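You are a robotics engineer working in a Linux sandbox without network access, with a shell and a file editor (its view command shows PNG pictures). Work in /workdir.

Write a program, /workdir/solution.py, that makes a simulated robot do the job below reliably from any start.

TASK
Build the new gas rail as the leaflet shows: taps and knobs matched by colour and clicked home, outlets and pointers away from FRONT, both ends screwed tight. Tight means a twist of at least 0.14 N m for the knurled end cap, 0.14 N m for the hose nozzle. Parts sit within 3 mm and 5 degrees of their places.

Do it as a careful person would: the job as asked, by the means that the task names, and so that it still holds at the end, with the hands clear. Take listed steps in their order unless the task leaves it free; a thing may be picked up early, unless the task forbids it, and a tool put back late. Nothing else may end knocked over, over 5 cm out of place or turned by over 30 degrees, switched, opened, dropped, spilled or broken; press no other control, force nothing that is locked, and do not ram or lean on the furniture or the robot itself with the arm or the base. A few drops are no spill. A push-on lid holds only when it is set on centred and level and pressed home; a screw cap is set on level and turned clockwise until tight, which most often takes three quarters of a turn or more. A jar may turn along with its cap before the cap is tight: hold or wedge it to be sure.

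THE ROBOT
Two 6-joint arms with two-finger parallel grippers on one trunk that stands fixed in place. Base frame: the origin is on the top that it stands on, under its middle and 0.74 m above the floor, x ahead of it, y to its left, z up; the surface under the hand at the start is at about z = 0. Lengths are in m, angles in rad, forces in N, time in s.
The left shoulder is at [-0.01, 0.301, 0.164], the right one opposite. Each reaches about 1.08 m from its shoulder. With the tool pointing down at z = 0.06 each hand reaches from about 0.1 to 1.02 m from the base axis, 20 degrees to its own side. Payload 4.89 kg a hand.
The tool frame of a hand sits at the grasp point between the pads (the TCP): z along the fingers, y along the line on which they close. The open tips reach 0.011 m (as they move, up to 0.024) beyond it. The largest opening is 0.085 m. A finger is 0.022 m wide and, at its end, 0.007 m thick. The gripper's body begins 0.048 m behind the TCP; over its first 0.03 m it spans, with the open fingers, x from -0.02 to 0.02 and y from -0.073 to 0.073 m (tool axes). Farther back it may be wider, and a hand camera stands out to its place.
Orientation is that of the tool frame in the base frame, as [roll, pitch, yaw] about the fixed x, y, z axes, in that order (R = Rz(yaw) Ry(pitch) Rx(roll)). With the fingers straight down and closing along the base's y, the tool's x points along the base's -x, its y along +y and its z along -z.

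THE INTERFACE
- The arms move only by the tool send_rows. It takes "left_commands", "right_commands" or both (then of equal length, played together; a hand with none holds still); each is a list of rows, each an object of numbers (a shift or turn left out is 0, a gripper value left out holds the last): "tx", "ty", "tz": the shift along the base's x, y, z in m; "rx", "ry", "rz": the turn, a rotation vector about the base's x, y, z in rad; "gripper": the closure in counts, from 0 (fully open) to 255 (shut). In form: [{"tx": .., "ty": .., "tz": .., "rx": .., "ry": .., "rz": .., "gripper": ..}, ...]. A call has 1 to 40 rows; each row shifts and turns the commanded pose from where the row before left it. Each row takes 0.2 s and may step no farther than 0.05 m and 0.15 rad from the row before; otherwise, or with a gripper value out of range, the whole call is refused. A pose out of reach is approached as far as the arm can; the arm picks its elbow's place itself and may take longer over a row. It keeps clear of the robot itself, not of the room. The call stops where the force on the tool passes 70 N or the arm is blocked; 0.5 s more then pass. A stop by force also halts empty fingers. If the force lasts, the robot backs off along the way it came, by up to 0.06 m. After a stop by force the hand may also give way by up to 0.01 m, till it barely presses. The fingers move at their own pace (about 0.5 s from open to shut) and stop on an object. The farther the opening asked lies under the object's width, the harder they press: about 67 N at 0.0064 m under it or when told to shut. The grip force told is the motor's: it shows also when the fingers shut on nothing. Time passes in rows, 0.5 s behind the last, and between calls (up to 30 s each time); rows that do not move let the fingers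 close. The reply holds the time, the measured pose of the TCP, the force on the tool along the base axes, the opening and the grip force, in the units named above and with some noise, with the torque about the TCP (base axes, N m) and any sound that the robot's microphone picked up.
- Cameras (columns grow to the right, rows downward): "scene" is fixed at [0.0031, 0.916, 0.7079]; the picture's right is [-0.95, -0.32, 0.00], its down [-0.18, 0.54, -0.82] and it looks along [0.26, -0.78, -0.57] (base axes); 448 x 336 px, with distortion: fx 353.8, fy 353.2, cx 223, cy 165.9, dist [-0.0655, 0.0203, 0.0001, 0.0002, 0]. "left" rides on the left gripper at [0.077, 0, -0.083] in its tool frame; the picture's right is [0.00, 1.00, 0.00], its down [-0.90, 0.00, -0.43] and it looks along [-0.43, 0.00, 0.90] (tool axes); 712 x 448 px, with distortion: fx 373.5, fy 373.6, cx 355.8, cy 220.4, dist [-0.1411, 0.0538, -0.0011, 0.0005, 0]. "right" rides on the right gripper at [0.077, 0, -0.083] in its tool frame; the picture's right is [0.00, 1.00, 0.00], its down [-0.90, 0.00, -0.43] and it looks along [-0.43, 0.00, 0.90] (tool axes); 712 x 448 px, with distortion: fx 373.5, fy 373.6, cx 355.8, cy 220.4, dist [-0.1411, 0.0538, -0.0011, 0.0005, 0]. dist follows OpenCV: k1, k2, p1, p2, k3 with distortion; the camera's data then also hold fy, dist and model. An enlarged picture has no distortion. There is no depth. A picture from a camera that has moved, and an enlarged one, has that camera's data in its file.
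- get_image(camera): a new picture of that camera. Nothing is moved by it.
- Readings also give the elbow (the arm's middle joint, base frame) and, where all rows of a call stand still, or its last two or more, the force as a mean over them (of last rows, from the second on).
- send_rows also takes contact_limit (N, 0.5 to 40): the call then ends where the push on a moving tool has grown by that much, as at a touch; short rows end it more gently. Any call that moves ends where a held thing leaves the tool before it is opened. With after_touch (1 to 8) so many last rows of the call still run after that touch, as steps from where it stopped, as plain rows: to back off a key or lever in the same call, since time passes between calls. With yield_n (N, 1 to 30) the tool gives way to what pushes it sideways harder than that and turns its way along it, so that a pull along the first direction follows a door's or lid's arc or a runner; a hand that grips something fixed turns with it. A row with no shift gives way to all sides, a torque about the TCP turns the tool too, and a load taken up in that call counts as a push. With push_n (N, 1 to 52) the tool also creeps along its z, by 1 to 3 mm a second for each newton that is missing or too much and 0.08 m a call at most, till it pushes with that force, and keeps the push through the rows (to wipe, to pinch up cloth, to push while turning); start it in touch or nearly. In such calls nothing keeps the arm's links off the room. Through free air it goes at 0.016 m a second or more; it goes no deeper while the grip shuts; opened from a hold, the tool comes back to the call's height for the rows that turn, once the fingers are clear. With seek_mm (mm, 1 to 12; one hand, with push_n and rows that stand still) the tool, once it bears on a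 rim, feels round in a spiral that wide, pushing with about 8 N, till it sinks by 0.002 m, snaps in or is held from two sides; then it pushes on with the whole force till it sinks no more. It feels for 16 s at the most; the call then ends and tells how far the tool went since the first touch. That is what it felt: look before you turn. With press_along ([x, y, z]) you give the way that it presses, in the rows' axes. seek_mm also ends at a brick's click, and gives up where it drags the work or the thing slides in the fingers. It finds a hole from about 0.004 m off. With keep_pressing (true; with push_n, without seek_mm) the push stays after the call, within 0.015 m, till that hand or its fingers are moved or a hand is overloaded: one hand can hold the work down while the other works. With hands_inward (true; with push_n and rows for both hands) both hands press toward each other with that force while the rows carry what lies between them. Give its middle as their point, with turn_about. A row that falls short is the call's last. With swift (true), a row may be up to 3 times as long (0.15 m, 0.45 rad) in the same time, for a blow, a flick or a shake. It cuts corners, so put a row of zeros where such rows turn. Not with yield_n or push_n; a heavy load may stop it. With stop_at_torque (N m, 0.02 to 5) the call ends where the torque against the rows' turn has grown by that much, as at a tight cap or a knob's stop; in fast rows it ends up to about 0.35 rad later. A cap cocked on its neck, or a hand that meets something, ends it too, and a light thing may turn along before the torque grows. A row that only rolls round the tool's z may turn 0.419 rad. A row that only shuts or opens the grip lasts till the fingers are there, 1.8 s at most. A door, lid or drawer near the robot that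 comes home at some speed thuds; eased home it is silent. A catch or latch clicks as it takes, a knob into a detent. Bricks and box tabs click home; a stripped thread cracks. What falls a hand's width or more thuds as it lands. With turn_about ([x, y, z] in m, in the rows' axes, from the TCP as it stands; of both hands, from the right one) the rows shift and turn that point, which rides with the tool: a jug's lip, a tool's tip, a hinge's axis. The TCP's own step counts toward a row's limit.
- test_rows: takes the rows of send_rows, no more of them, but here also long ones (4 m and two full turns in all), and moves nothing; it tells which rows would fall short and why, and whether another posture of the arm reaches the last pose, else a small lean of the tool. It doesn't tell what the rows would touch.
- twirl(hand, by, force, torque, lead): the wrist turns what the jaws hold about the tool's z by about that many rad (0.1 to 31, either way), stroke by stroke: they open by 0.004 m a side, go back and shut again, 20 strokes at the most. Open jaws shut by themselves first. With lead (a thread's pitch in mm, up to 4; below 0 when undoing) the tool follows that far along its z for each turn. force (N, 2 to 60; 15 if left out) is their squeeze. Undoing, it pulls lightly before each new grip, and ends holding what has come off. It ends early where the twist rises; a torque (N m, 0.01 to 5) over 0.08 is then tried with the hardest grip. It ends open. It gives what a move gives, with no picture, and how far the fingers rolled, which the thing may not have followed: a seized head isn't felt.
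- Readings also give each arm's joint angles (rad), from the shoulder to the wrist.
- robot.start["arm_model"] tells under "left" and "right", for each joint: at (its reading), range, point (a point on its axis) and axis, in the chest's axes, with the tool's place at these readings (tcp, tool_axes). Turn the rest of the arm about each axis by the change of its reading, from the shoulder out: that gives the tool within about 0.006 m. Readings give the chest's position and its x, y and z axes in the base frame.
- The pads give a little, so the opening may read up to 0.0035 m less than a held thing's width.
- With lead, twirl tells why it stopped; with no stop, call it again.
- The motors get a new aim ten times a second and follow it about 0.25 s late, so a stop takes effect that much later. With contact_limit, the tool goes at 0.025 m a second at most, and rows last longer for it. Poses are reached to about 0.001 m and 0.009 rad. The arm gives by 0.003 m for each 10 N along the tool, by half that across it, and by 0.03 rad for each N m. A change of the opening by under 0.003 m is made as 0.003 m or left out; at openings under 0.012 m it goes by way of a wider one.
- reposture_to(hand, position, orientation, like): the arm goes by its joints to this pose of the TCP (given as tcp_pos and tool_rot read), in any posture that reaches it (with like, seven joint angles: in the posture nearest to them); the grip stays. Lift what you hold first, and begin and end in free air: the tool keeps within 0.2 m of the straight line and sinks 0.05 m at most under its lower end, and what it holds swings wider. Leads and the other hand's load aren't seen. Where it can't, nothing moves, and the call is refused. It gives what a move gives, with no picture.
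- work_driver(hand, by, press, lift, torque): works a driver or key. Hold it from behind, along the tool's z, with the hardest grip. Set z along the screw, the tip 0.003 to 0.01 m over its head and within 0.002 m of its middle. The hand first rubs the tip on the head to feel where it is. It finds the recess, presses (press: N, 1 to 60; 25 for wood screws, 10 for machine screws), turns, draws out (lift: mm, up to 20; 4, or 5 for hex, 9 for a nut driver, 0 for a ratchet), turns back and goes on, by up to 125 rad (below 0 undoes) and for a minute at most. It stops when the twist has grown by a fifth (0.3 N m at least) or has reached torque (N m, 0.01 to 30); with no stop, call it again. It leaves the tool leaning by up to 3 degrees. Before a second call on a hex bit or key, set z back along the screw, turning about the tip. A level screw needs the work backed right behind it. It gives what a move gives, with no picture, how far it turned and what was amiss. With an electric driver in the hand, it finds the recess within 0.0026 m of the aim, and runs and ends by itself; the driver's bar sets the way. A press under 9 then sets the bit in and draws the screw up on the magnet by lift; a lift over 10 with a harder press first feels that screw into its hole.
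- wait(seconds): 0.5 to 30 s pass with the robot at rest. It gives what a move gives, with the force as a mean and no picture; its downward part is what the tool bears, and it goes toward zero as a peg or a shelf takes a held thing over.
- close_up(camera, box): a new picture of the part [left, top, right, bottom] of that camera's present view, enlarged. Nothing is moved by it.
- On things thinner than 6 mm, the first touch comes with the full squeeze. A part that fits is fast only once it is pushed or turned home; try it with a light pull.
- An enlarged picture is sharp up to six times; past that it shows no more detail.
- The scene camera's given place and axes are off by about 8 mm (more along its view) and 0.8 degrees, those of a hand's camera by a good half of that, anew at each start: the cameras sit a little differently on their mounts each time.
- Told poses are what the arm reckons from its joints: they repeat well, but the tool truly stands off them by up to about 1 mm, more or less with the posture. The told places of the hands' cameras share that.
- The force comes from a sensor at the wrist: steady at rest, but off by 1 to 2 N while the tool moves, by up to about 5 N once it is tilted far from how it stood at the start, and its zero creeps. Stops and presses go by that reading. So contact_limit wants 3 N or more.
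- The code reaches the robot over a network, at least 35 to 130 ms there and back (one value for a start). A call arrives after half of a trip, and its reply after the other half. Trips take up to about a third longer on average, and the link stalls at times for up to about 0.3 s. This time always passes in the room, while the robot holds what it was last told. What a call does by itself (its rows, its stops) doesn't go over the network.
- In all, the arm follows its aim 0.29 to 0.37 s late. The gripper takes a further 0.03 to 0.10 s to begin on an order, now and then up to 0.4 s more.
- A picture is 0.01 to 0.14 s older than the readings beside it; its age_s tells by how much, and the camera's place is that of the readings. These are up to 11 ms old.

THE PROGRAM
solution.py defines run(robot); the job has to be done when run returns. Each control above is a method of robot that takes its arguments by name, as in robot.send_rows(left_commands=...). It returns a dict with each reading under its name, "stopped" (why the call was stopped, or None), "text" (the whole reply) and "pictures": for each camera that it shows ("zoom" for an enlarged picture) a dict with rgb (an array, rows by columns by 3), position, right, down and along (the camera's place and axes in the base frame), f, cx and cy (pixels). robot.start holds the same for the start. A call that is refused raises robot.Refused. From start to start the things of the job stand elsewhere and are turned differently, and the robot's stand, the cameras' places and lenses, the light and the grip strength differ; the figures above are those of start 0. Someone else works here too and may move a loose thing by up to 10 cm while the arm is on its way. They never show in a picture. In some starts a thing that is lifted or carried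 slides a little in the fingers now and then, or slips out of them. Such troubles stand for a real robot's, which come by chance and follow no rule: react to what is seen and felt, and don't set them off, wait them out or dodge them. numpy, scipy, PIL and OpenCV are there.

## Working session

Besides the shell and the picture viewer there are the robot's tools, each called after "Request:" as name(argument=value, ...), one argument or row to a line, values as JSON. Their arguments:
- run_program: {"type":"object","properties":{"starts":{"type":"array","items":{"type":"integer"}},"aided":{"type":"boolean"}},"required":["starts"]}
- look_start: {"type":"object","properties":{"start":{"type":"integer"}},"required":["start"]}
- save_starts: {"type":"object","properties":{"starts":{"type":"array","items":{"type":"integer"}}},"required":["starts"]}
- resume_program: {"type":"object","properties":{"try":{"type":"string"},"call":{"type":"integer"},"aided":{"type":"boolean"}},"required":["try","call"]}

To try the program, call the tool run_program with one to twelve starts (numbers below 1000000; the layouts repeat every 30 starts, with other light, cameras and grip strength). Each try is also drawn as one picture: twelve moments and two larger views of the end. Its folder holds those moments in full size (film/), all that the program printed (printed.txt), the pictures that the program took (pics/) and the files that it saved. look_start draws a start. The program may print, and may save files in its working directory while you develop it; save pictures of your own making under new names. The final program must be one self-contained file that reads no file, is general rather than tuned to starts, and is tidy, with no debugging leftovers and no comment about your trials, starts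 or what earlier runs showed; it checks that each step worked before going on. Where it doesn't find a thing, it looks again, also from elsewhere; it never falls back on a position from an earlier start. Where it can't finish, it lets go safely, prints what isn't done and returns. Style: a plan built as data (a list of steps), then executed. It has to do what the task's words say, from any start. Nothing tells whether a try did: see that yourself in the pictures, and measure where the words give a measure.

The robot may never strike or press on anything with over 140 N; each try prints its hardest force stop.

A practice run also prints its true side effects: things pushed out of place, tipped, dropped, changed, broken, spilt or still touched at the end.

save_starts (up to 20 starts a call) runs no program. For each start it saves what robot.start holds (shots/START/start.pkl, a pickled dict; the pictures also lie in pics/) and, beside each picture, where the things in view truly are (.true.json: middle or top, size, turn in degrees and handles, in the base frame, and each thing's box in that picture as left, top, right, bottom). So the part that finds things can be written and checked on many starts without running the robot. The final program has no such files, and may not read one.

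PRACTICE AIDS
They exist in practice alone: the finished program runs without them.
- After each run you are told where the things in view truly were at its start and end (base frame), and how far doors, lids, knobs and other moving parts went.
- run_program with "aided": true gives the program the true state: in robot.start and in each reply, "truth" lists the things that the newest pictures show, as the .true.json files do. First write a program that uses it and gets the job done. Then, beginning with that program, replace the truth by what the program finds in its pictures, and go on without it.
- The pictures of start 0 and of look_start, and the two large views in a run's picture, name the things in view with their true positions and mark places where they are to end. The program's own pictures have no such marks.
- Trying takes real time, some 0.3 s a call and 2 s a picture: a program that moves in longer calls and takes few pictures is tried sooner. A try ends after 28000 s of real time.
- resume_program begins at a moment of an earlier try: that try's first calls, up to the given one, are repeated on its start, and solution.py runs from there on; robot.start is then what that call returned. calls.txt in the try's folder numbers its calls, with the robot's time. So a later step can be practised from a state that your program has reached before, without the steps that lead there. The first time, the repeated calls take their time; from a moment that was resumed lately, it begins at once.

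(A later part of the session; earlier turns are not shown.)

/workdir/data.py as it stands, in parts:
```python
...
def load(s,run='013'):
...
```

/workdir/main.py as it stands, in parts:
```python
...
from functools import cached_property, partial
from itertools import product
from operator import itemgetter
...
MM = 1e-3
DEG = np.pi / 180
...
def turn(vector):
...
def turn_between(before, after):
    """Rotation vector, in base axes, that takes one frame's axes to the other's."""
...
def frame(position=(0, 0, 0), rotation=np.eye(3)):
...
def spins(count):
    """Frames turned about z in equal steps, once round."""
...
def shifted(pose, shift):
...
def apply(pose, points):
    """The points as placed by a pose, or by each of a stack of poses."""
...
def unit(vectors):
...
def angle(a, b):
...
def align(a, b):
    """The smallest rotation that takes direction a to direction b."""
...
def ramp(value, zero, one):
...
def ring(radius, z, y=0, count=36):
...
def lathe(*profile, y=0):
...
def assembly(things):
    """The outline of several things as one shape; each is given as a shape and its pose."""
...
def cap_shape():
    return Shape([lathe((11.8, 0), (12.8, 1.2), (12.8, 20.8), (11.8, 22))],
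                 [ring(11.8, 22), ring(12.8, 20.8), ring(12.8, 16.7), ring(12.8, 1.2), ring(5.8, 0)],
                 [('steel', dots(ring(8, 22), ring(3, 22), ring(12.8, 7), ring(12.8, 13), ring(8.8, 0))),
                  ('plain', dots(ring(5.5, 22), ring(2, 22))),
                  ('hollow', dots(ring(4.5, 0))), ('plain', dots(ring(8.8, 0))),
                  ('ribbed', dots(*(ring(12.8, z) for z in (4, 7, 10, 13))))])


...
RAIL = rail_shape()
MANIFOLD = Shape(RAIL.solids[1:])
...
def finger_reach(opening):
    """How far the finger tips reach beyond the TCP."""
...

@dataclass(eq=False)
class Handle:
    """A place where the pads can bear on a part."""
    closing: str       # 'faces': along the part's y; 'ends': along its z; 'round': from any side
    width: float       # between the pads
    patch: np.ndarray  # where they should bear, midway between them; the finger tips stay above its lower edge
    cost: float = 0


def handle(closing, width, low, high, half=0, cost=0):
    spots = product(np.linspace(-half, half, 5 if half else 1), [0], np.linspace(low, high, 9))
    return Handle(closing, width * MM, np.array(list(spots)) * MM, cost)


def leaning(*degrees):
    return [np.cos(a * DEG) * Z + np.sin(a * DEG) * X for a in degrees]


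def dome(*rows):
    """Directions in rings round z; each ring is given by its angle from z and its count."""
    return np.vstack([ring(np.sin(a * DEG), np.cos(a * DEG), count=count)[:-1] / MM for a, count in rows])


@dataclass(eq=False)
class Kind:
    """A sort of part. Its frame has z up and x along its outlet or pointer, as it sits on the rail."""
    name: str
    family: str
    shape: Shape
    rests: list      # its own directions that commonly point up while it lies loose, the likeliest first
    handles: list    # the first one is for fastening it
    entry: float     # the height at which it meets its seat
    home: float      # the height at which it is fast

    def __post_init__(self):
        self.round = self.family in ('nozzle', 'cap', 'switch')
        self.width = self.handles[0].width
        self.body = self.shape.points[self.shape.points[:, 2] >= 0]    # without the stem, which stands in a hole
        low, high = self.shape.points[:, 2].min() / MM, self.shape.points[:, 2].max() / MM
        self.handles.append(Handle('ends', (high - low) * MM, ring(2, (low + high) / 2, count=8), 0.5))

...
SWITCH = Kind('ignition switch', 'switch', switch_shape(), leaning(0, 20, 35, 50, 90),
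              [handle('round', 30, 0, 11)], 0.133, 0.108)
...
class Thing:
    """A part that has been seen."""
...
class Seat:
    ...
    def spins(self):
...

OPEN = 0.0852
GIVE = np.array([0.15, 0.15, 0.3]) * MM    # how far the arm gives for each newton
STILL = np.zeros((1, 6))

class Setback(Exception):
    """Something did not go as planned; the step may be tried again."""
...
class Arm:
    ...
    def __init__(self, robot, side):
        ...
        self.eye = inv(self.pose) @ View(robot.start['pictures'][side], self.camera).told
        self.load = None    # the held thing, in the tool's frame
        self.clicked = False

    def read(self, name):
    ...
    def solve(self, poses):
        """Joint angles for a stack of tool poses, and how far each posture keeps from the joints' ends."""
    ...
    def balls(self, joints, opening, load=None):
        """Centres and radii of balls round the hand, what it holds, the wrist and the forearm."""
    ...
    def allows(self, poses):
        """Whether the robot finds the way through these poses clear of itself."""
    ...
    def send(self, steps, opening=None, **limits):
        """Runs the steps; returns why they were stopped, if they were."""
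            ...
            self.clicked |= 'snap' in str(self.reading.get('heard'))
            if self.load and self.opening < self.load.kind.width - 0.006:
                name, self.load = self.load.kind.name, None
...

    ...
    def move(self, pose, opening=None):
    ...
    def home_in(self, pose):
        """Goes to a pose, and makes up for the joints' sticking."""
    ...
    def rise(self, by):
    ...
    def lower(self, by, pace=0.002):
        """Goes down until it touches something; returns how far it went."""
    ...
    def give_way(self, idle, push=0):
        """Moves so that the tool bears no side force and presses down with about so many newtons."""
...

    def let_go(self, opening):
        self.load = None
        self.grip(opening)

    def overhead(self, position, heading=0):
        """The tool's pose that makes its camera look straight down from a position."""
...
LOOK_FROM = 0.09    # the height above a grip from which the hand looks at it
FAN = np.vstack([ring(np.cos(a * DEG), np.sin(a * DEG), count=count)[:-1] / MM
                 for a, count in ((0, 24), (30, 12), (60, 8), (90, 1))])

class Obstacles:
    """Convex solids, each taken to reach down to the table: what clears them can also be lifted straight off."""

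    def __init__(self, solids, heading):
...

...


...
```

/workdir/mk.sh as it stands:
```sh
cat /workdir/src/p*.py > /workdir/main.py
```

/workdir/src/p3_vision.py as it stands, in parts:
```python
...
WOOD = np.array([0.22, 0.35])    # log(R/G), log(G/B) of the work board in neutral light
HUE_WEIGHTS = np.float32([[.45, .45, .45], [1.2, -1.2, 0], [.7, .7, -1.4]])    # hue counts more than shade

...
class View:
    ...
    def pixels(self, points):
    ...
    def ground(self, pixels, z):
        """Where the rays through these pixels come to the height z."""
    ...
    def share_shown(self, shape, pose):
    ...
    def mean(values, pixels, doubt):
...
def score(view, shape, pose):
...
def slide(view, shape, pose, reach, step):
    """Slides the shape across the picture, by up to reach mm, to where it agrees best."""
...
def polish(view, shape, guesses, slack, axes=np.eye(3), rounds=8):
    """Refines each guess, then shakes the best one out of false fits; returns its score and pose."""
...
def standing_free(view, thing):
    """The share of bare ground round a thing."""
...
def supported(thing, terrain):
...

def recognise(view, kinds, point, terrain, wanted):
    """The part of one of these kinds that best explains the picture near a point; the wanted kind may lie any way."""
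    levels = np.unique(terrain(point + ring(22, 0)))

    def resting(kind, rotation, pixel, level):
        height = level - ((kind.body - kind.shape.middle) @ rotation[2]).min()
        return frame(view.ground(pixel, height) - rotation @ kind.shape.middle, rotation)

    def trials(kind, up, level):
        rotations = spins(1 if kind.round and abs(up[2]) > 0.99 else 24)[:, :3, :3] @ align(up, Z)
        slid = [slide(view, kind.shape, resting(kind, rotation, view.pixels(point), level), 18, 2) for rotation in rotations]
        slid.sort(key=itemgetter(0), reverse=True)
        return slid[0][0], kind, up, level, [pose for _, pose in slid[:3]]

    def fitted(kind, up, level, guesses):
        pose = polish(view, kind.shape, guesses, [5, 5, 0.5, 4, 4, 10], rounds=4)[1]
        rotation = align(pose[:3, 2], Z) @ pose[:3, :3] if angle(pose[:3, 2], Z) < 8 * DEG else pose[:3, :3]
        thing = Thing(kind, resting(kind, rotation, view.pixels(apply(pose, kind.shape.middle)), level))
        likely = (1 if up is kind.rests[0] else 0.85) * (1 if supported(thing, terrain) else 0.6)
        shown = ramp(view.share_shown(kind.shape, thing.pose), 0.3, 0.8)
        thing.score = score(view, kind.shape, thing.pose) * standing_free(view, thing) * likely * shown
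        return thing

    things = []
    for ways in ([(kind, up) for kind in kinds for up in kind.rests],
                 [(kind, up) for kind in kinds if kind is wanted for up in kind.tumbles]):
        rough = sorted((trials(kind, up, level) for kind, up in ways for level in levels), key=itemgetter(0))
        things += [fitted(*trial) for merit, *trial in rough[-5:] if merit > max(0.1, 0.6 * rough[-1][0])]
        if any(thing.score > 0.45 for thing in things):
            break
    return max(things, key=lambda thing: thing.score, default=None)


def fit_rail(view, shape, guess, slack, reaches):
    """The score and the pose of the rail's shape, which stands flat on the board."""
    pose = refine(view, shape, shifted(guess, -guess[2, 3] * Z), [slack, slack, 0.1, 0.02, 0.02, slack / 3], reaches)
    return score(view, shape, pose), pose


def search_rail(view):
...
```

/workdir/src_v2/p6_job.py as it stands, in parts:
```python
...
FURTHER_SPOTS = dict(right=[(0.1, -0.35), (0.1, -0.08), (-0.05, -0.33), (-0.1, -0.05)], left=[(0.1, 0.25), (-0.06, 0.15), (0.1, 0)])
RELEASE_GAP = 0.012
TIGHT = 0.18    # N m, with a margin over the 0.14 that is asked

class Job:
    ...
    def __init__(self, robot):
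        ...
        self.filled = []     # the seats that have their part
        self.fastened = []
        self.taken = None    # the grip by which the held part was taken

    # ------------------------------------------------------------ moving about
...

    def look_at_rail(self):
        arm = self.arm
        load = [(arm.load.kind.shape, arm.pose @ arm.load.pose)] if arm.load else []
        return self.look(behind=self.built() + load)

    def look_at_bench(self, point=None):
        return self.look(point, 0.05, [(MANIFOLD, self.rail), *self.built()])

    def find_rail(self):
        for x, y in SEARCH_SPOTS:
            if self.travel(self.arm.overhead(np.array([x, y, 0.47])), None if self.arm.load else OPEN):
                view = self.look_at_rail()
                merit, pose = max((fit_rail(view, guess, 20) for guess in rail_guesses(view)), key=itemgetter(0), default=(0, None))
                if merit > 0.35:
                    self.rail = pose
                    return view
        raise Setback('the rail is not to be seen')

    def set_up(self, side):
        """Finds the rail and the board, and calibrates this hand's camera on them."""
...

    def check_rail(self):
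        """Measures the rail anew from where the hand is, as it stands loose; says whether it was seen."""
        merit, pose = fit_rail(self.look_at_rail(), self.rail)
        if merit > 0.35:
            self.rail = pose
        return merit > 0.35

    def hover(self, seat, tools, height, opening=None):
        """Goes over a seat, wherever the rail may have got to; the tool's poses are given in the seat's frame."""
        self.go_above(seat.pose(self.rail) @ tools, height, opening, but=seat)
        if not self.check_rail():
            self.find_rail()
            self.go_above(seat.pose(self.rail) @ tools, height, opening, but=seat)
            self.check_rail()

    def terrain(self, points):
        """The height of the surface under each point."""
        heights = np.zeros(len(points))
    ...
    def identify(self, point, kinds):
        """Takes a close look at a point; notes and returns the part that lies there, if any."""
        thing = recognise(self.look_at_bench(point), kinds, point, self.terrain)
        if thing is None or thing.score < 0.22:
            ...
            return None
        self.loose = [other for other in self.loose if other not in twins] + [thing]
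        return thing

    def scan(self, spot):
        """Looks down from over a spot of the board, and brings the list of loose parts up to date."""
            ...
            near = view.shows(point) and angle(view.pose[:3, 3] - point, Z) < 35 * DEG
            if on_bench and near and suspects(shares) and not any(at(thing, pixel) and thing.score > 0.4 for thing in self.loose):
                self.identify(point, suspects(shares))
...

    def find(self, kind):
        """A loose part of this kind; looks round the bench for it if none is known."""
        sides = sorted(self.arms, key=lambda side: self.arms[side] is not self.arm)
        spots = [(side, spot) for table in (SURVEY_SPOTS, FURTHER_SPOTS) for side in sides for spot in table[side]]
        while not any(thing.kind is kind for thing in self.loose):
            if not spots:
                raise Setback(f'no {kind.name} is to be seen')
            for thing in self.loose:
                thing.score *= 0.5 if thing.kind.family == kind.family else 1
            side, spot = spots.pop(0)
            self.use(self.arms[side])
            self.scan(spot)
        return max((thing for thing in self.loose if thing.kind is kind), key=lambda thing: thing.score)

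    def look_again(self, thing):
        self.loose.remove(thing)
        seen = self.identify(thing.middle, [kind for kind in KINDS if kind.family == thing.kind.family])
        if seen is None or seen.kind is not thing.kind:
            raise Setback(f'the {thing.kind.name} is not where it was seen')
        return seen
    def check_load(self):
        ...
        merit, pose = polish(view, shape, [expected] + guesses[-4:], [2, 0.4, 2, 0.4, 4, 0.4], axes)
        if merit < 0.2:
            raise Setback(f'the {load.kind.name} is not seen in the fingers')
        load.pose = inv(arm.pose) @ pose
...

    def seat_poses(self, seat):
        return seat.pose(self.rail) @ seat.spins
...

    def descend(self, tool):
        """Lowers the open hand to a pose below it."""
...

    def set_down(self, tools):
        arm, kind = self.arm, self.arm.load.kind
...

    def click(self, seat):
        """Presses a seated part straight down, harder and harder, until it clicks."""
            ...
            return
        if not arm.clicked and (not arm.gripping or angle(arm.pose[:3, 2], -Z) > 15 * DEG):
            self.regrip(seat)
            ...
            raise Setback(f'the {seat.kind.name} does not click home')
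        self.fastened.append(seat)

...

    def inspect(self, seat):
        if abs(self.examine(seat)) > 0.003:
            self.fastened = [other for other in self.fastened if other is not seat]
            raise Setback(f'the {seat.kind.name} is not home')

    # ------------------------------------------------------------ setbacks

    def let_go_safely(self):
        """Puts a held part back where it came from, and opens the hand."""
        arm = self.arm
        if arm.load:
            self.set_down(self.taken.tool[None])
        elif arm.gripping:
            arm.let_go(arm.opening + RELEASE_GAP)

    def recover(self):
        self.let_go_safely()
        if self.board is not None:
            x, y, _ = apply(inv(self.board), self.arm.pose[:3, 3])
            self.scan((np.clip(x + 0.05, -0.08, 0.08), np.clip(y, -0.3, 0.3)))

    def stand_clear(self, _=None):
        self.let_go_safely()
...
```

View /workdir/v/a.png

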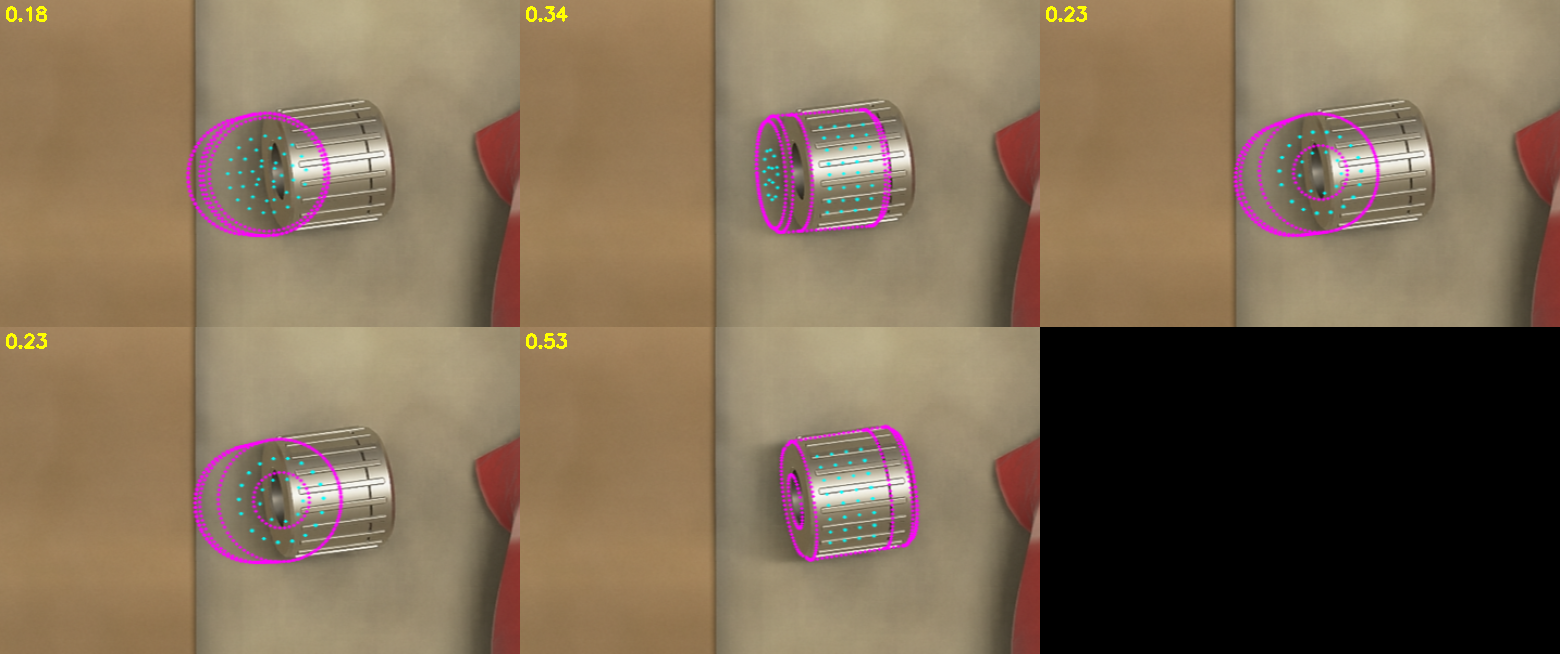

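```bash
cd /workdir; cat > ed.py <<'EOF'
def sub(f,a,b):
    f='/workdir/src/'+f+'.py' if '.' not in f else f
    s=open(f).read(); assert s.count(a)==1,(f,a,s.count(a)); open(f,'w').write(s.replace(a,b))
def between(f,a,b,new):
    f='/workdir/src/'+f+'.py' if '.' not in f else f
    s=open(f).read(); assert s.count(a)==1,(a,s.count(a)); i=s.index(a); j=s.index(b,i) if b else len(s); open(f,'w').write(s[:i]+new+s[j:])
EOF
python - <<'EOF'
from ed import *
sub('p2_shapes',"lathe((11.8, 0), (12.8, 1.2), (12.8, 20.8), (11.8, 22))","lathe((11.8, 0), (13, 1.4), (13, 20.6), (11.8, 22))")
sub('p2_shapes',"ring(12.8, 20.8), ring(12.8, 16.7), ring(12.8, 1.2)","ring(13, 20.6), ring(13, 16.7), ring(13, 1.4)")
sub('p2_shapes',"ring(12.8, 7), ring(12.8, 13)","ring(13, 7), ring(13, 13)")
sub('p2_shapes',"ring(12.8, z)","ring(13, z)")
between('p3_vision','def recognise(','def fit_rail','''def recognise(view, kinds, point, terrain, wanted):
    """The part of one of these kinds that best explains the picture near a point; the wanted kind may lie any way."""
    levels, slack = np.unique(terrain(point + ring(22, 0))), [5, 5, 0.5, 4, 4, 10]

    def resting(kind, rotation, place, level):
        height = level - ((kind.body - kind.shape.middle) @ rotation[2]).min()
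        return frame(view.ground(view.pixels(place), height) - rotation @ kind.shape.middle, rotation)

    def settled(kind, pose, level):
        rotation = align(pose[:3, 2], Z) @ pose[:3, :3] if angle(pose[:3, 2], Z) < 9 * DEG else pose[:3, :3]
        return resting(kind, rotation, apply(pose, kind.shape.middle), level)

    def sketch(kind, up):
        rotations = spins(1 if kind.round and abs(up[2]) > 0.99 else 24)[:, :3, :3] @ align(up, Z)
        slid = [slide(view, kind.shape, resting(kind, rotation, point, levels.mean()), 18, 2) for rotation in rotations]
        slid.sort(key=itemgetter(0), reverse=True)
        return slid[0][0], kind, up, [pose for _, pose in slid[:4]]

    def fits(kind, up, guesses):
        rough = polish(view, kind.shape, guesses, slack, rounds=3)[1]
        for level in levels:
            pose = polish(view, kind.shape, [settled(kind, rough, level)], slack, rounds=2)[1]
            thing = Thing(kind, settled(kind, pose, level))
            likely = (1 if up is kind.rests[0] else 0.85) * (1 if supported(thing, terrain) else 0.6)
            shown = ramp(view.share_shown(kind.shape, thing.pose), 0.3, 0.8)
            thing.score = score(view, kind.shape, thing.pose) * standing_free(view, thing) * likely * shown
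            yield thing

    things = []
    for ways in ([(kind, up) for kind in kinds for up in kind.rests],
                 [(kind, up) for kind in kinds if kind is wanted for up in kind.tumbles]):
        sketches = sorted((sketch(*way) for way in ways), key=itemgetter(0))
        things += [thing for merit, *way in sketches[-4:] if merit > max(0.1, 0.6 * sketches[-1][0]) for thing in fits(*way)]
        if any(thing.score > SURE for thing in things):
            break
    return max(things, key=lambda thing: thing.score, default=None)


''')
sub('p3_vision',"HUE_WEIGHTS = np","SEEN, LIKELY, SURE = 0.2, 0.28, 0.45    # scores from which a part counts as such\nHUE_WEIGHTS = np")

# arms
sub('p4_arms',"""        self.load = None    # the held thing, in the tool's frame
""","""        self.load = None    # the held thing, in the tool's frame
        self.span = 0       # its width between the pads
""")
sub('p4_arms',"self.opening < self.load.kind.width - 0.006","self.opening < self.span - 0.005")
sub('p4_arms','''    def let_go(self, opening):
        self.load = None
        self.grip(opening)
''','''    def let_go(self):
        self.load = None
        self.grip(self.opening + RELEASE_GAP)

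    def nearest(self, poses):
        """The one of these tool poses that takes the least turning."""
        return min(poses, key=lambda pose: norm(turn_between(self.pose, pose)))
''')
sub('p4_arms',"OPEN = 0.0852\n","OPEN = 0.0852\nRELEASE_GAP = 0.012\n")

# grips
between('p5_grips','FAN = np','\n\nclass Obstacles',"FAN = dome((90, 24), (60, 12), (30, 8), (0, 1))\n")
between('p5_grips','@dataclass(eq=False)\nclass Grip',None,'''@dataclass(eq=False)
class Grip:
    """A way to take a thing."""
    arm: Arm
    tool: np.ndarray
    load: Thing    # the thing in the tool's frame
    width: float
    opening: float
    cost: float
    stopover: np.ndarray = None    # poses at which the thing is to be set down, if it can't go straight to its seat


def slant(hold):
    """The angle between a held part's axis and the fingers."""
    return np.arccos(np.clip(-hold[..., 2, 2], -1, 1))


def closings(thing, handle):
    """The directions, about level, along which the fingers can close on a handle."""
    axis = thing.pose[:3, 2]
    if handle.closing != 'round':
        directions = [axis if handle.closing == 'ends' else thing.pose[:3, 1]]
    elif abs(axis[2]) > 0.98:
        directions = (thing.pose @ spins(24)[:12])[:, :3, 1]
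    else:
        directions = [unit(np.cross(Z, axis))]
    return [side * direction for direction in directions for side in (1, -1) if abs(direction[2]) < 0.6]


def holds(thing, handle):
    """Ways to close the fingers on a handle: their costs, the tool's poses and the thing's poses in the tool."""
    poses, directions, tip = [thing.pose], closings(thing, handle), finger_reach(handle.width)
    if not directions:
        return []
    if thing.kind is SWITCH:
        poses.append(thing.pose @ frame(2 * SWITCH.shape.middle, turn(np.pi * Y)))
    poses, closing, lean, offset, depth = map(np.array, zip(*product(
        poses, directions, range(-60, 61, 10), (-8, -4, 0, 4, 8), np.arange(1, 18, 1.5))))
    down = unit(np.cross(np.cross(Z, closing), closing))
    rotation = turn(closing * (lean * DEG)[:, None]) @ np.dstack([np.cross(closing, down), closing, down])
    tools = frame(apply(poses, handle.patch).mean(1), rotation)
    tools = tools @ frame(np.outer(offset * MM, X) + np.outer(depth * MM - tip, Z))
    held = inv(tools) @ poses
    x, _, z = np.moveaxis(apply(held, handle.patch), -1, 0)
    covered = (ramp(abs(x), 0.0115, 0.009) * ramp(z, tip, tip - MM)).mean(1)
    pad = np.array(list(product((-0.011, 0.011), [0], (tip, tip - 0.03))))
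    above = apply(inv(held), pad)[..., 2].min(1) > handle.patch[:, 2].min() - 0.2 * MM
    outermost = handle.closing == 'ends' or handle.width > np.ptp(thing.kind.body[:, 1]) - 0.002
    camera_low = 0.2 * (lean < -15) + 0.8 * (held[:, 0, 2] < -0.25)
    cost = 2.5 * (1 - covered) + (offset / 12) ** 2 + (lean / 70) ** 2 + (slant(held) / (55 * DEG)) ** 2 + camera_low
    good = (covered > 0.4) & (above | (outermost & (slant(held) > STEEPEST)))
    return [(cost[i] + handle.cost, tools[i], held[i], handle.width) for i in np.flatnonzero(good)]


def strain(arm, tools, opening, obstacles):
    """The cost of each of these tool poses for the arm; infinite where it can't go there from above."""
    (joints, leeway), (_, leeway_above) = arm.solve(tools), arm.solve(shifted(tools, LOOK_FROM * Z))
    leeway = np.minimum(leeway, leeway_above)
    room = obstacles.room(*arm.balls(joints, opening), 2.5 * MM)
    crowding = ramp(norm(tools[:, :2, 3] - arm.base[:2] * [1, -1], axis=1), 0.25, 0.1)    # near the other arm's foot
    cost = 1 - room + 0.5 * ramp(leeway, 0.5, 0.1) + 0.04 * abs(joints[:, 5] - arm.roll) + 2 * crowding
    return np.where((room > 0) & (leeway > 0.1), cost, np.inf)


def handy(goals, load):
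    """The tool's poses that bring a load to these goals with the fingers neither too flat nor one under the other."""
    tools = goals @ inv(load.pose)
    return tools[(tools[:, 2, 2] < -np.cos(STEEPEST)) & (abs(tools[:, 2, 1]) < 0.15)]


def grips(arms, thing, obstacles, preferred):
    """Grips that clear the obstacles, roughly best first, one for each arm, handle and direction."""
    ways = sorted((way for handle in thing.kind.handles for way in holds(thing, handle)), key=itemgetter(0))
    given = set()
    for first in range(0, len(ways), 300):
        batch, found = ways[first:first + 300], []
        for width, arm, (gap, risk) in product({way[3] for way in batch}, arms, ((0.016, 0), (0.008, 0.4))):
            costs, tools, held, _ = map(np.array, zip(*(way for way in batch if way[3] == width)))
            costs += strain(arm, tools, width + gap, obstacles) + risk + 0.5 * (arm is not preferred)
            found += [Grip(arm, tools[i], Thing(thing.kind, held[i]), width, width + gap, costs[i])
                      for i in np.flatnonzero(costs < np.inf)]
        for grip in sorted(found, key=lambda grip: grip.cost):
            direction = grip.arm.side, grip.width, *grip.tool[:3, :3].round(2).flat, *grip.load.pose[:3, 2].round(2)
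            if direction not in given:
                given.add(direction)
                yield grip
''')
sub('p5_grips',"FAN = dome","STEEPEST = 66 * DEG    # the most that the hand leans\nFAN = dome")

# job
sub('p6_job',"RELEASE_GAP = 0.012\n","")
sub('p6_job',"""        self.taken = None    # the grip by which the held part was taken
""","""        self.stands = {}     # where in the rack each tap was seen standing
        self.seat = None     # the seat that is being filled
        self.taken = None    # the grip by which the held part was taken
""")
between('p6_job','    def look_at_rail','    def set_up','''    def look_at_rail(self):
        arm = self.arm
        return self.look(behind=[(arm.load.kind.shape, arm.pose @ arm.load.pose)] if arm.load else [])

    def look_at_bench(self, point=None):
        return self.look(point, 0.05, [(MANIFOLD, self.rail), *self.built()])

    def find_rail(self):
        for x, y in SEARCH_SPOTS:
            if self.travel(self.arm.overhead(np.array([x, y, 0.47])), None if self.arm.load else OPEN):
                view = self.look_at_rail()
                merit, pose = search_rail(view)
                if merit > 0.28:
                    self.rail = pose
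                    return view
        raise Setback('the rail is not to be seen')

''')
between('p6_job','    def check_rail','    def terrain','''    def check_rail(self):
        """Measures the loose rail anew, with the parts on it, from where the hand is; returns the fit's score."""
        shape = assembly([(RAIL, frame()), *((seat.kind.shape, seat.pose(frame())) for seat in self.filled)])
        merit, pose = fit_rail(self.look_at_rail(), shape, self.rail, 1.5, (3, 2, 1.5, 1, 0.7, 0.5))
        if merit > 0.3:
            self.rail = pose
        return merit

    def hover(self, seat, tools, height, opening=None):
        """Goes over a seat, wherever the rail may have got to; the tool's poses are given in the seat's frame."""
        self.go_above(seat.pose(self.rail) @ tools, height, opening, but=seat)
        if self.check_rail() < 0.5:
            self.find_rail()
            self.go_above(seat.pose(self.rail) @ tools, height, opening, but=seat)
            self.check_rail()

''')
between('p6_job','        thing = recognise(self.look_at_bench','        twins =','''        thing = recognise(self.look_at_bench(point), kinds, point, self.terrain, self.seat and self.seat.kind)
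        if thing is None or thing.score < SEEN:
            return None
''')
sub('p6_job',"""if other not in twins] + [thing]
""","""if other not in twins] + [thing]
        if thing.kind.family == 'tap' and thing.upright and thing.score > SURE:
            self.stands.setdefault(thing.kind, thing.pose)
""")
sub('p6_job',"thing.score > 0.4 for","thing.score > SURE for")
between('p6_job','    def find(self, kind)','    def look_again','''    def find(self, kind):
        """The likeliest loose part of this kind; looks round the bench for it if none is known."""
        def best():
            return max((thing for thing in self.loose if thing.kind is kind), key=lambda thing: thing.score, default=None)

        sides = sorted(self.arms, key=lambda side: self.arms[side] is not self.arm)
        for side, spot in ((side, spot) for side in sides for spot in SURVEY_SPOTS[side] + FURTHER_SPOTS[side]):
            if best() and best().score > LIKELY:
                break
            for thing in self.loose:
                if thing.kind.family == kind.family:    # it may have been taken for one of another colour
                    thing.score = min(thing.score, SURE)
            self.use(self.arms[side])
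            self.scan(spot)
        if best() is None:
            raise Setback(f'no {kind.name} is to be seen')
        return best()

''')
sub('p6_job',"""        if merit < 0.2:
            raise Setback(f'the {load.kind.name} is not seen in""","""        if merit < SEEN:
            raise Setback(f'the {load.kind.name} is not seen in""")
between('p6_job','    def seat_poses','    def descend','''    def stopovers(self, thing):
        """Sets of poses at which a part may be set down to be taken anew: standing, nearly so, or lying handily."""
        kind, others = thing.kind, [other.middle for other in self.loose if other is not thing]
        spots = [self.board @ frame([-0.1, y, 0.012]) for y in (0, 0.06, -0.06, 0.12, -0.12)]
        spot = max(spots, key=lambda spot: min([0.1] + [norm(spot[:3, 3] - other) for other in others]))

        def laid(headings, tilt):
            poses = (headings[:, None] @ frame(rotation=turn(tilt * Y)) @ spins(24)).reshape(-1, 4, 4)
            return spot @ shifted(poses, -np.outer(apply(poses, kind.shape.points)[..., 2].min(1), Z))

        if kind.family != 'tap':
            yield spot @ spins(24)
            yield laid(spins(12), kind.steady)
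        elif kind in self.stands:
            yield self.stands[kind] @ spins(24)
        yield laid(spins(4)[1::2], np.pi / 2)

    def choose(self, thing, seat):
        """The best grip by which the part can get to its seat, or else to a better place."""
        obstacles = self.obstacles(but=thing)
        direct = [seat.pose(self.rail) @ seat.spins] if thing.kind.round or thing.upright else []
        options = grips(self.arms.values(), thing, obstacles, self.arm)
        for goals in [*direct, *self.stopovers(thing)]:
            (options, untried), refusals = tee(options), 0
            for grip in untried:
                ends = handy(goals, grip.load)
                if len(ends) and strain(grip.arm, ends, grip.width + RELEASE_GAP, obstacles).min() < np.inf:
                    self.use(grip.arm)
                    poses = self.route(shifted(grip.tool, LOOK_FROM * Z), grip.opening)
                    if poses and grip.arm.allows([*poses, grip.tool]):
                        grip.stopover = None if direct and goals is direct[0] else goals
                        return grip
                    refusals += 1
                    if refusals > 40:
                        break
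        raise Setback(f'there is no way to take the {thing.kind.name}')

    def take(self, seat):
        """Picks up a part for this seat."""
        thing = self.find(seat.kind)
        grip = self.choose(thing, seat)
        for _ in range(3):
            self.travel(shifted(grip.tool, LOOK_FROM * Z), grip.opening)
            thing = self.look_again(thing)
            grip = self.choose(thing, seat)
            if norm(grip.arm.pose[:2, 3] - grip.tool[:2, 3]) < 0.025:
                break
        arm = grip.arm
        if not self.travel(shifted(grip.tool, 0.035 * Z), grip.opening):
            raise Setback(f'there is no way to the {thing.kind.name}')
        self.loose.remove(thing)
        self.descend(grip.tool)
        arm.grip(0)
        if abs(arm.opening - grip.width) > 0.003:
            raise Setback(f'the fingers did not close on the {thing.kind.name}')
        miss = (grip.tool[:3, 3] - arm.pose[:3, 3]) @ arm.pose[:3, :3] * [1, 0, 1]
        arm.load, arm.span, self.taken = Thing(thing.kind, shifted(grip.load.pose, miss)), arm.opening, grip

''')
between('p6_job','    def set_down','    def click','''    def sink(self, goals, depth, proud=0):
        """Lines the held part up by sight and lowers it to the nearest goal; says whether it went in by the depth."""
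        arm = self.arm
        self.check_load()
        tool = arm.nearest(goals @ inv(arm.load.pose))

        def height():
            return arm.pose[2, 3] - tool[2, 3]

        arm.move(shifted(tool, (depth + 0.009) * Z))
        arm.home_in(shifted(tool, (depth + 0.004) * Z))
        idle, arm.clicked = arm.force, False
        arm.lower(height() - proud + 0.003)
        inside = max(depth, height()) - 0.005
        if height() > inside:
            arm.send(np.repeat(STILL, 3, 0), push_n=8, seek_mm=4, press_along=[0, 0, -1])
        if height() > inside:
            arm.rise(depth + 0.02 - height())
            return False
        for _ in range(3):
            arm.give_way(idle, 1)
            if height() > proud + 0.0025:
                arm.lower(height() - proud)
        return True

    def set_down(self, goals):
        arm = self.arm
        for _ in range(3):
            self.go_above(handy(goals, arm.load), 0.032)
            if self.sink(goals, 0.012):
                self.loose.append(Thing(arm.load.kind, arm.pose @ arm.load.pose, SURE))
                arm.let_go()
                return
        raise Setback(f'the {arm.load.kind.name} cannot be set down')

    def insert(self, seat):
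        arm, kind = self.arm, seat.kind
        depth = kind.entry - kind.home
        for _ in range(3):
            self.hover(seat, seat.spins @ inv(arm.load.pose), depth + 0.02)
            if self.sink(seat.pose(self.rail) @ seat.spins, depth, kind.proud):
                arm.load = None
                self.filled.append(seat)
                return
        raise Setback(f'the {kind.name} does not go onto its seat')

    def put_on(self, seat):
        """Brings a part to its seat, by way of other places if it has to be turned upright first."""
        if self.seat is seat and seat not in self.filled and not self.arm.load and self.examine(seat)[0] > SURE:
            self.filled.append(seat)    # it fell onto its seat
        self.seat = seat
        for _ in range(5):
            if seat in self.filled:
                return
            if not self.arm.load:
                self.take(seat)
            if self.taken.stopover is None:
                self.insert(seat)
            else:
                self.set_down(self.taken.stopover)
        raise Setback(f'the {seat.kind.name} cannot be turned upright')

    # ------------------------------------------------------------ fastening

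    def examine(self, seat):
        """Lets go and looks at a seat from above; returns a score, and the pose of its part in the seat's frame."""
        arm, kind = self.arm, seat.kind
        if arm.gripping:
            arm.let_go()
        self.hover(seat, seat.top_grips, 0.06, kind.width + RELEASE_GAP)
        home = seat.pose(self.rail)
        view = self.look(apply(home, kind.shape.middle), 0.042)
        guesses = [shifted(home, z * MM * Z) for z in (0, 2.5, 5, 10)]
        merit, pose = polish(view, kind.shape, guesses, [0.5, 0.5, 3, 2, 2, 6])
        return merit, inv(home) @ pose

    def measure(self, seat):
        """The pose, in the seat's frame, of the part that has been put there."""
        merit, pose = self.examine(seat)
        if merit < SEEN:
            self.filled.remove(seat)
            self.fastened.discard(seat)
            raise Setback(f'the {seat.kind.name} is not on its seat')
        return pose

    def regrip(self, seat):
        """Puts the open fingers round a seated part, from straight above."""
        proud = np.clip(self.measure(seat)[2, 3], 0, seat.kind.proud)
        tool = self.arm.nearest(shifted(seat.pose(self.rail), proud * Z) @ seat.top_grips)
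        self.arm.move(shifted(tool, 0.03 * Z))
        self.descend(tool)
        self.arm.home_in(tool)

''')
sub('p6_job',"        self.fastened = []\n","        self.fastened = set()\n")
sub('p6_job',"if not arm.clicked and (not arm.gripping or angle(arm.pose[:3, 2], -Z) > 15 * DEG):","if not arm.gripping or angle(arm.pose[:3, 2], -Z) > 15 * DEG:")
s=open('src/p6_job.py').read().replace('self.fastened.append(seat)','self.fastened.add(seat)'); open('src/p6_job.py','w').write(s)
between('p6_job','    def inspect','    def recover','''    def inspect(self, seat):
        """Checks by sight that a part is home and straight; a switch's play on the spindle blurs its height."""
        kind, pose = seat.kind, self.measure(seat)
        error = angle(pose[:3, 2], Z) if kind.round else norm(turn_between(frame(), pose))
        if error > 5 * DEG or abs(pose[2, 3]) > (0.005 if kind is SWITCH else 0.003):
            self.fastened.discard(seat)
            raise Setback(f'the {kind.name} is not home and straight')

    # ------------------------------------------------------------ setbacks

    def let_go_safely(self):
        """Puts a held part back where it came from, and opens the hand."""
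        arm = self.arm
        if arm.load:
            self.go_above(self.taken.tool[None], 0.02)
            idle = arm.force
            arm.lower(0.023)
            arm.give_way(idle)
        if arm.gripping:
            arm.let_go()

''')
sub('p0_head',"from itertools import product","from itertools import product, tee")
EOF
sh mk.sh; python -c "import main; print([round(k.steady/main.DEG) for k in main.KINDS])"; python t_plan.py 0 0 2 3 7 10 14 19 21 25 26
```

```text
[20, 35, 51, 9, 10, 12, 37, 40, 43]Traceback (most recent call last):
  File "/workdir/t_plan.py", line 35, in <module>
    g=job.choose(th,seat); dest='' if norm(g.goals[0]-seat.pose(job.rail))<.05 else 'UP' if len(g.goals)==24 else 'LIE'
                                           ^^^^^^^
AttributeError: 'Grip' object has no attribute 'goals'
```

```bash
cd /workdir && ls && wc -l src/*.py && cat mk.sh && cat src/p0_head.py src/p1*.py
```

```text
__pycache__
cal.pkl
collect13.py
cs.py
data.py
dev.py
devlib.py
dv.py
ed.py
geo1.py
geo2.py
geo3.py
gt.pkl
lay.py
layouts.txt
main.py
mk.sh
od.py
ov.py
pics
rep.py
runs
sheet.py
shots
solution.py
src
src_v1
src_v2
start0
t1.py
t_b.py
t_big.py
t_blob.py
t_cal.py
t_f.py
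t_gt.py
t_id.py
t_one.py
t_part.py
t_plan.py
t_ring.py
tab.py
v
vis0.py
x0.pkl
   13 src/p0_head.py
  138 src/p1_geometry.py
  211 src/p2_shapes.py
  347 src/p3_vision.py
  192 src/p4_arms.py
  112 src/p5_grips.py
  468 src/p6_job.py
   47 src/p7_plan.py
 1528 total
cat /workdir/src/p*.py > /workdir/main.py
"""Builds the gas rail: nozzle and end cap screwed on, then taps, ignition switches and knobs."""
from dataclasses import dataclass
from functools import cached_property, partial
from itertools import product, tee
from operator import itemgetter

import cv2
import numpy as np
from numpy.linalg import inv, norm
from scipy.optimize import least_squares
from scipy.spatial import ConvexHull
from scipy.spatial.transform import Rotation

# ---------------------------------------------------------------- geometry

MM = 1e-3
DEG = np.pi / 180
X, Y, Z = np.eye(3)


def turn(vector):
    return Rotation.from_rotvec(vector).as_matrix()


def turn_between(before, after):
    """Rotation vector, in base axes, that takes one frame's axes to the other's."""
    return Rotation.from_matrix(after[:3, :3] @ before[:3, :3].T).as_rotvec()


def frame(position=(0, 0, 0), rotation=np.eye(3)):
    result = np.zeros(np.broadcast_shapes(np.shape(position)[:-1], rotation.shape[:-2]) + (4, 4))
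    result[..., :3, :3], result[..., :3, 3], result[..., 3, 3] = rotation, position, 1
    return result


def spins(count):
    """Frames turned about z in equal steps, once round."""
    return frame(rotation=turn(np.outer(np.arange(count) * 2 * np.pi / count, Z)))


def shifted(pose, shift):
    return frame(shift) @ pose


def apply(pose, points):
    """The points as placed by a pose, or by each of a stack of poses."""
    return points @ np.swapaxes(pose[..., :3, :3], -1, -2) + (pose[:3, 3] if pose.ndim == 2 else pose[:, None, :3, 3])


def unit(vectors):
    return vectors / (norm(vectors, axis=-1, keepdims=True) + 1e-12)


def angle(a, b):
    return np.arccos(np.clip(unit(a) @ unit(b), -1, 1))


def align(a, b):
    """The smallest rotation that takes direction a to direction b."""
    axis = np.cross(a, b)
    return turn(unit(axis if norm(axis) > 1e-9 else np.cross(a, [.3, .5, .8])) * angle(a, b))


def ramp(value, zero, one):
    return np.clip((value - zero) / (one - zero), 0, 1)


# ---------------------------------------------------------------- shapes (measures in mm)

def ring(radius, z, y=0, count=36):
    a = np.linspace(0, 2 * np.pi, count + 1)
    return np.c_[radius * np.cos(a), y + radius * np.sin(a), np.full(count + 1, z)] * MM


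def lathe(*profile, y=0):
    return np.vstack([ring(radius, z, y)[:-1] for radius, z in profile])


def block(low, high, rounding=0):
    corners = np.array(list(product(*zip(np.add(low, rounding), np.subtract(high, rounding)))))
    outward = np.array(list(product((-1, 1), repeat=3)))
    fan = unit(np.array(list(product((0, 1), repeat=3)))[1:]) * rounding
    return (corners[:, None] + outward[:, None] * fan).reshape(-1, 3) * MM


def rectangle(x0, x1, y0, y1, z):
    return np.array([[x0, y0, z], [x1, y0, z], [x1, y1, z], [x0, y1, z], [x0, y0, z]]) * MM


def resample(line, pitch):
    """Evenly spaced points of a polyline, and its direction at each."""
    run = np.r_[0, np.cumsum(norm(np.diff(line, axis=0), axis=1))]
    at = np.arange(pitch / 2, run[-1], pitch)
    i = np.searchsorted(run, at) - 1
    direction = unit(line[i + 1] - line[i])
    return line[i] + direction * (at - run[i])[:, None], direction


def dots(*lines):
    return np.vstack([resample(line, 3 * MM)[0] for line in lines])


class Shape:
    """A rigid thing in its own frame: convex solids, lines on them and spots of known colour."""

    def __init__(self, solids, lines=(), spots=(), pitch=1.0):
        self.solids, self.lines, self.pitch = solids, lines, pitch * MM
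        self.creases = [resample(line, self.pitch) for line in lines]
        self.faces = [np.unique(np.float32(ConvexHull(s).equations.round(6)), axis=0) for s in solids]
        self.points = np.vstack(solids)
        self.middle = (solids[0].min(0) + solids[0].max(0)) / 2
        self.spots = [(name, points, np.array([self.outward(p) for p in points])) for name, points in spots]

    def outward(self, point):
        nearest = [faces[(faces @ np.r_[point, 1]).argmax()] for faces in self.faces]
        return min(nearest, key=lambda face: face @ np.r_[point, 1])[:3]

    def hides(self, points, eye):
        hidden, starts, rays = np.zeros(len(points), bool), np.float32(points.T), np.float32((eye - points).T)
        for faces in self.faces:
            climb = faces[:, :3] @ rays + 1e-12
            cross = -(faces[:, :3] @ starts + faces[:, 3:] + 0.2 * MM) / climb
            hidden |= (cross * (climb < 0)).max(0) < np.where(climb > 0, cross, 1).min(0)
        return hidden

    def outline(self, eye):
        """The edge points that are seen from the eye, and the edges' directions."""
        pieces = list(self.creases)
        for solid in self.solids:
            seen = (solid - eye) @ align(Z, solid.mean(0) - eye)
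            hull = cv2.convexHull(np.float32(seen[:, :2] / seen[:, 2:] * 1e3), returnPoints=False).ravel()
            pieces.append(resample(solid[np.r_[hull, hull[0]]], self.pitch))
        points, directions = map(np.vstack, zip(*pieces))
        keep = ~self.hides(points, eye)
        return points[keep], directions[keep]

    def surfaces(self, eye, up):
        """For each kind of surface, the spots of it that are seen from the eye."""
        for name, points, outward in self.spots:
            seen = outward @ unit(eye) > (0.6 if name == 'ribbed' else 0.25)
            if name == 'steel':    # it is a mirror, and looks like steel only where it faces the ceiling
                seen &= outward @ up > 0.8
            yield name, points[seen][~self.hides(points[seen], eye)]


def assembly(things):
    """The outline of several things as one shape; each is given as a shape and its pose."""
    return Shape([apply(pose, solid) for shape, pose in things for solid in shape.solids],
                 [apply(pose, line) for shape, pose in things for line in shape.lines], pitch=1.5)
```

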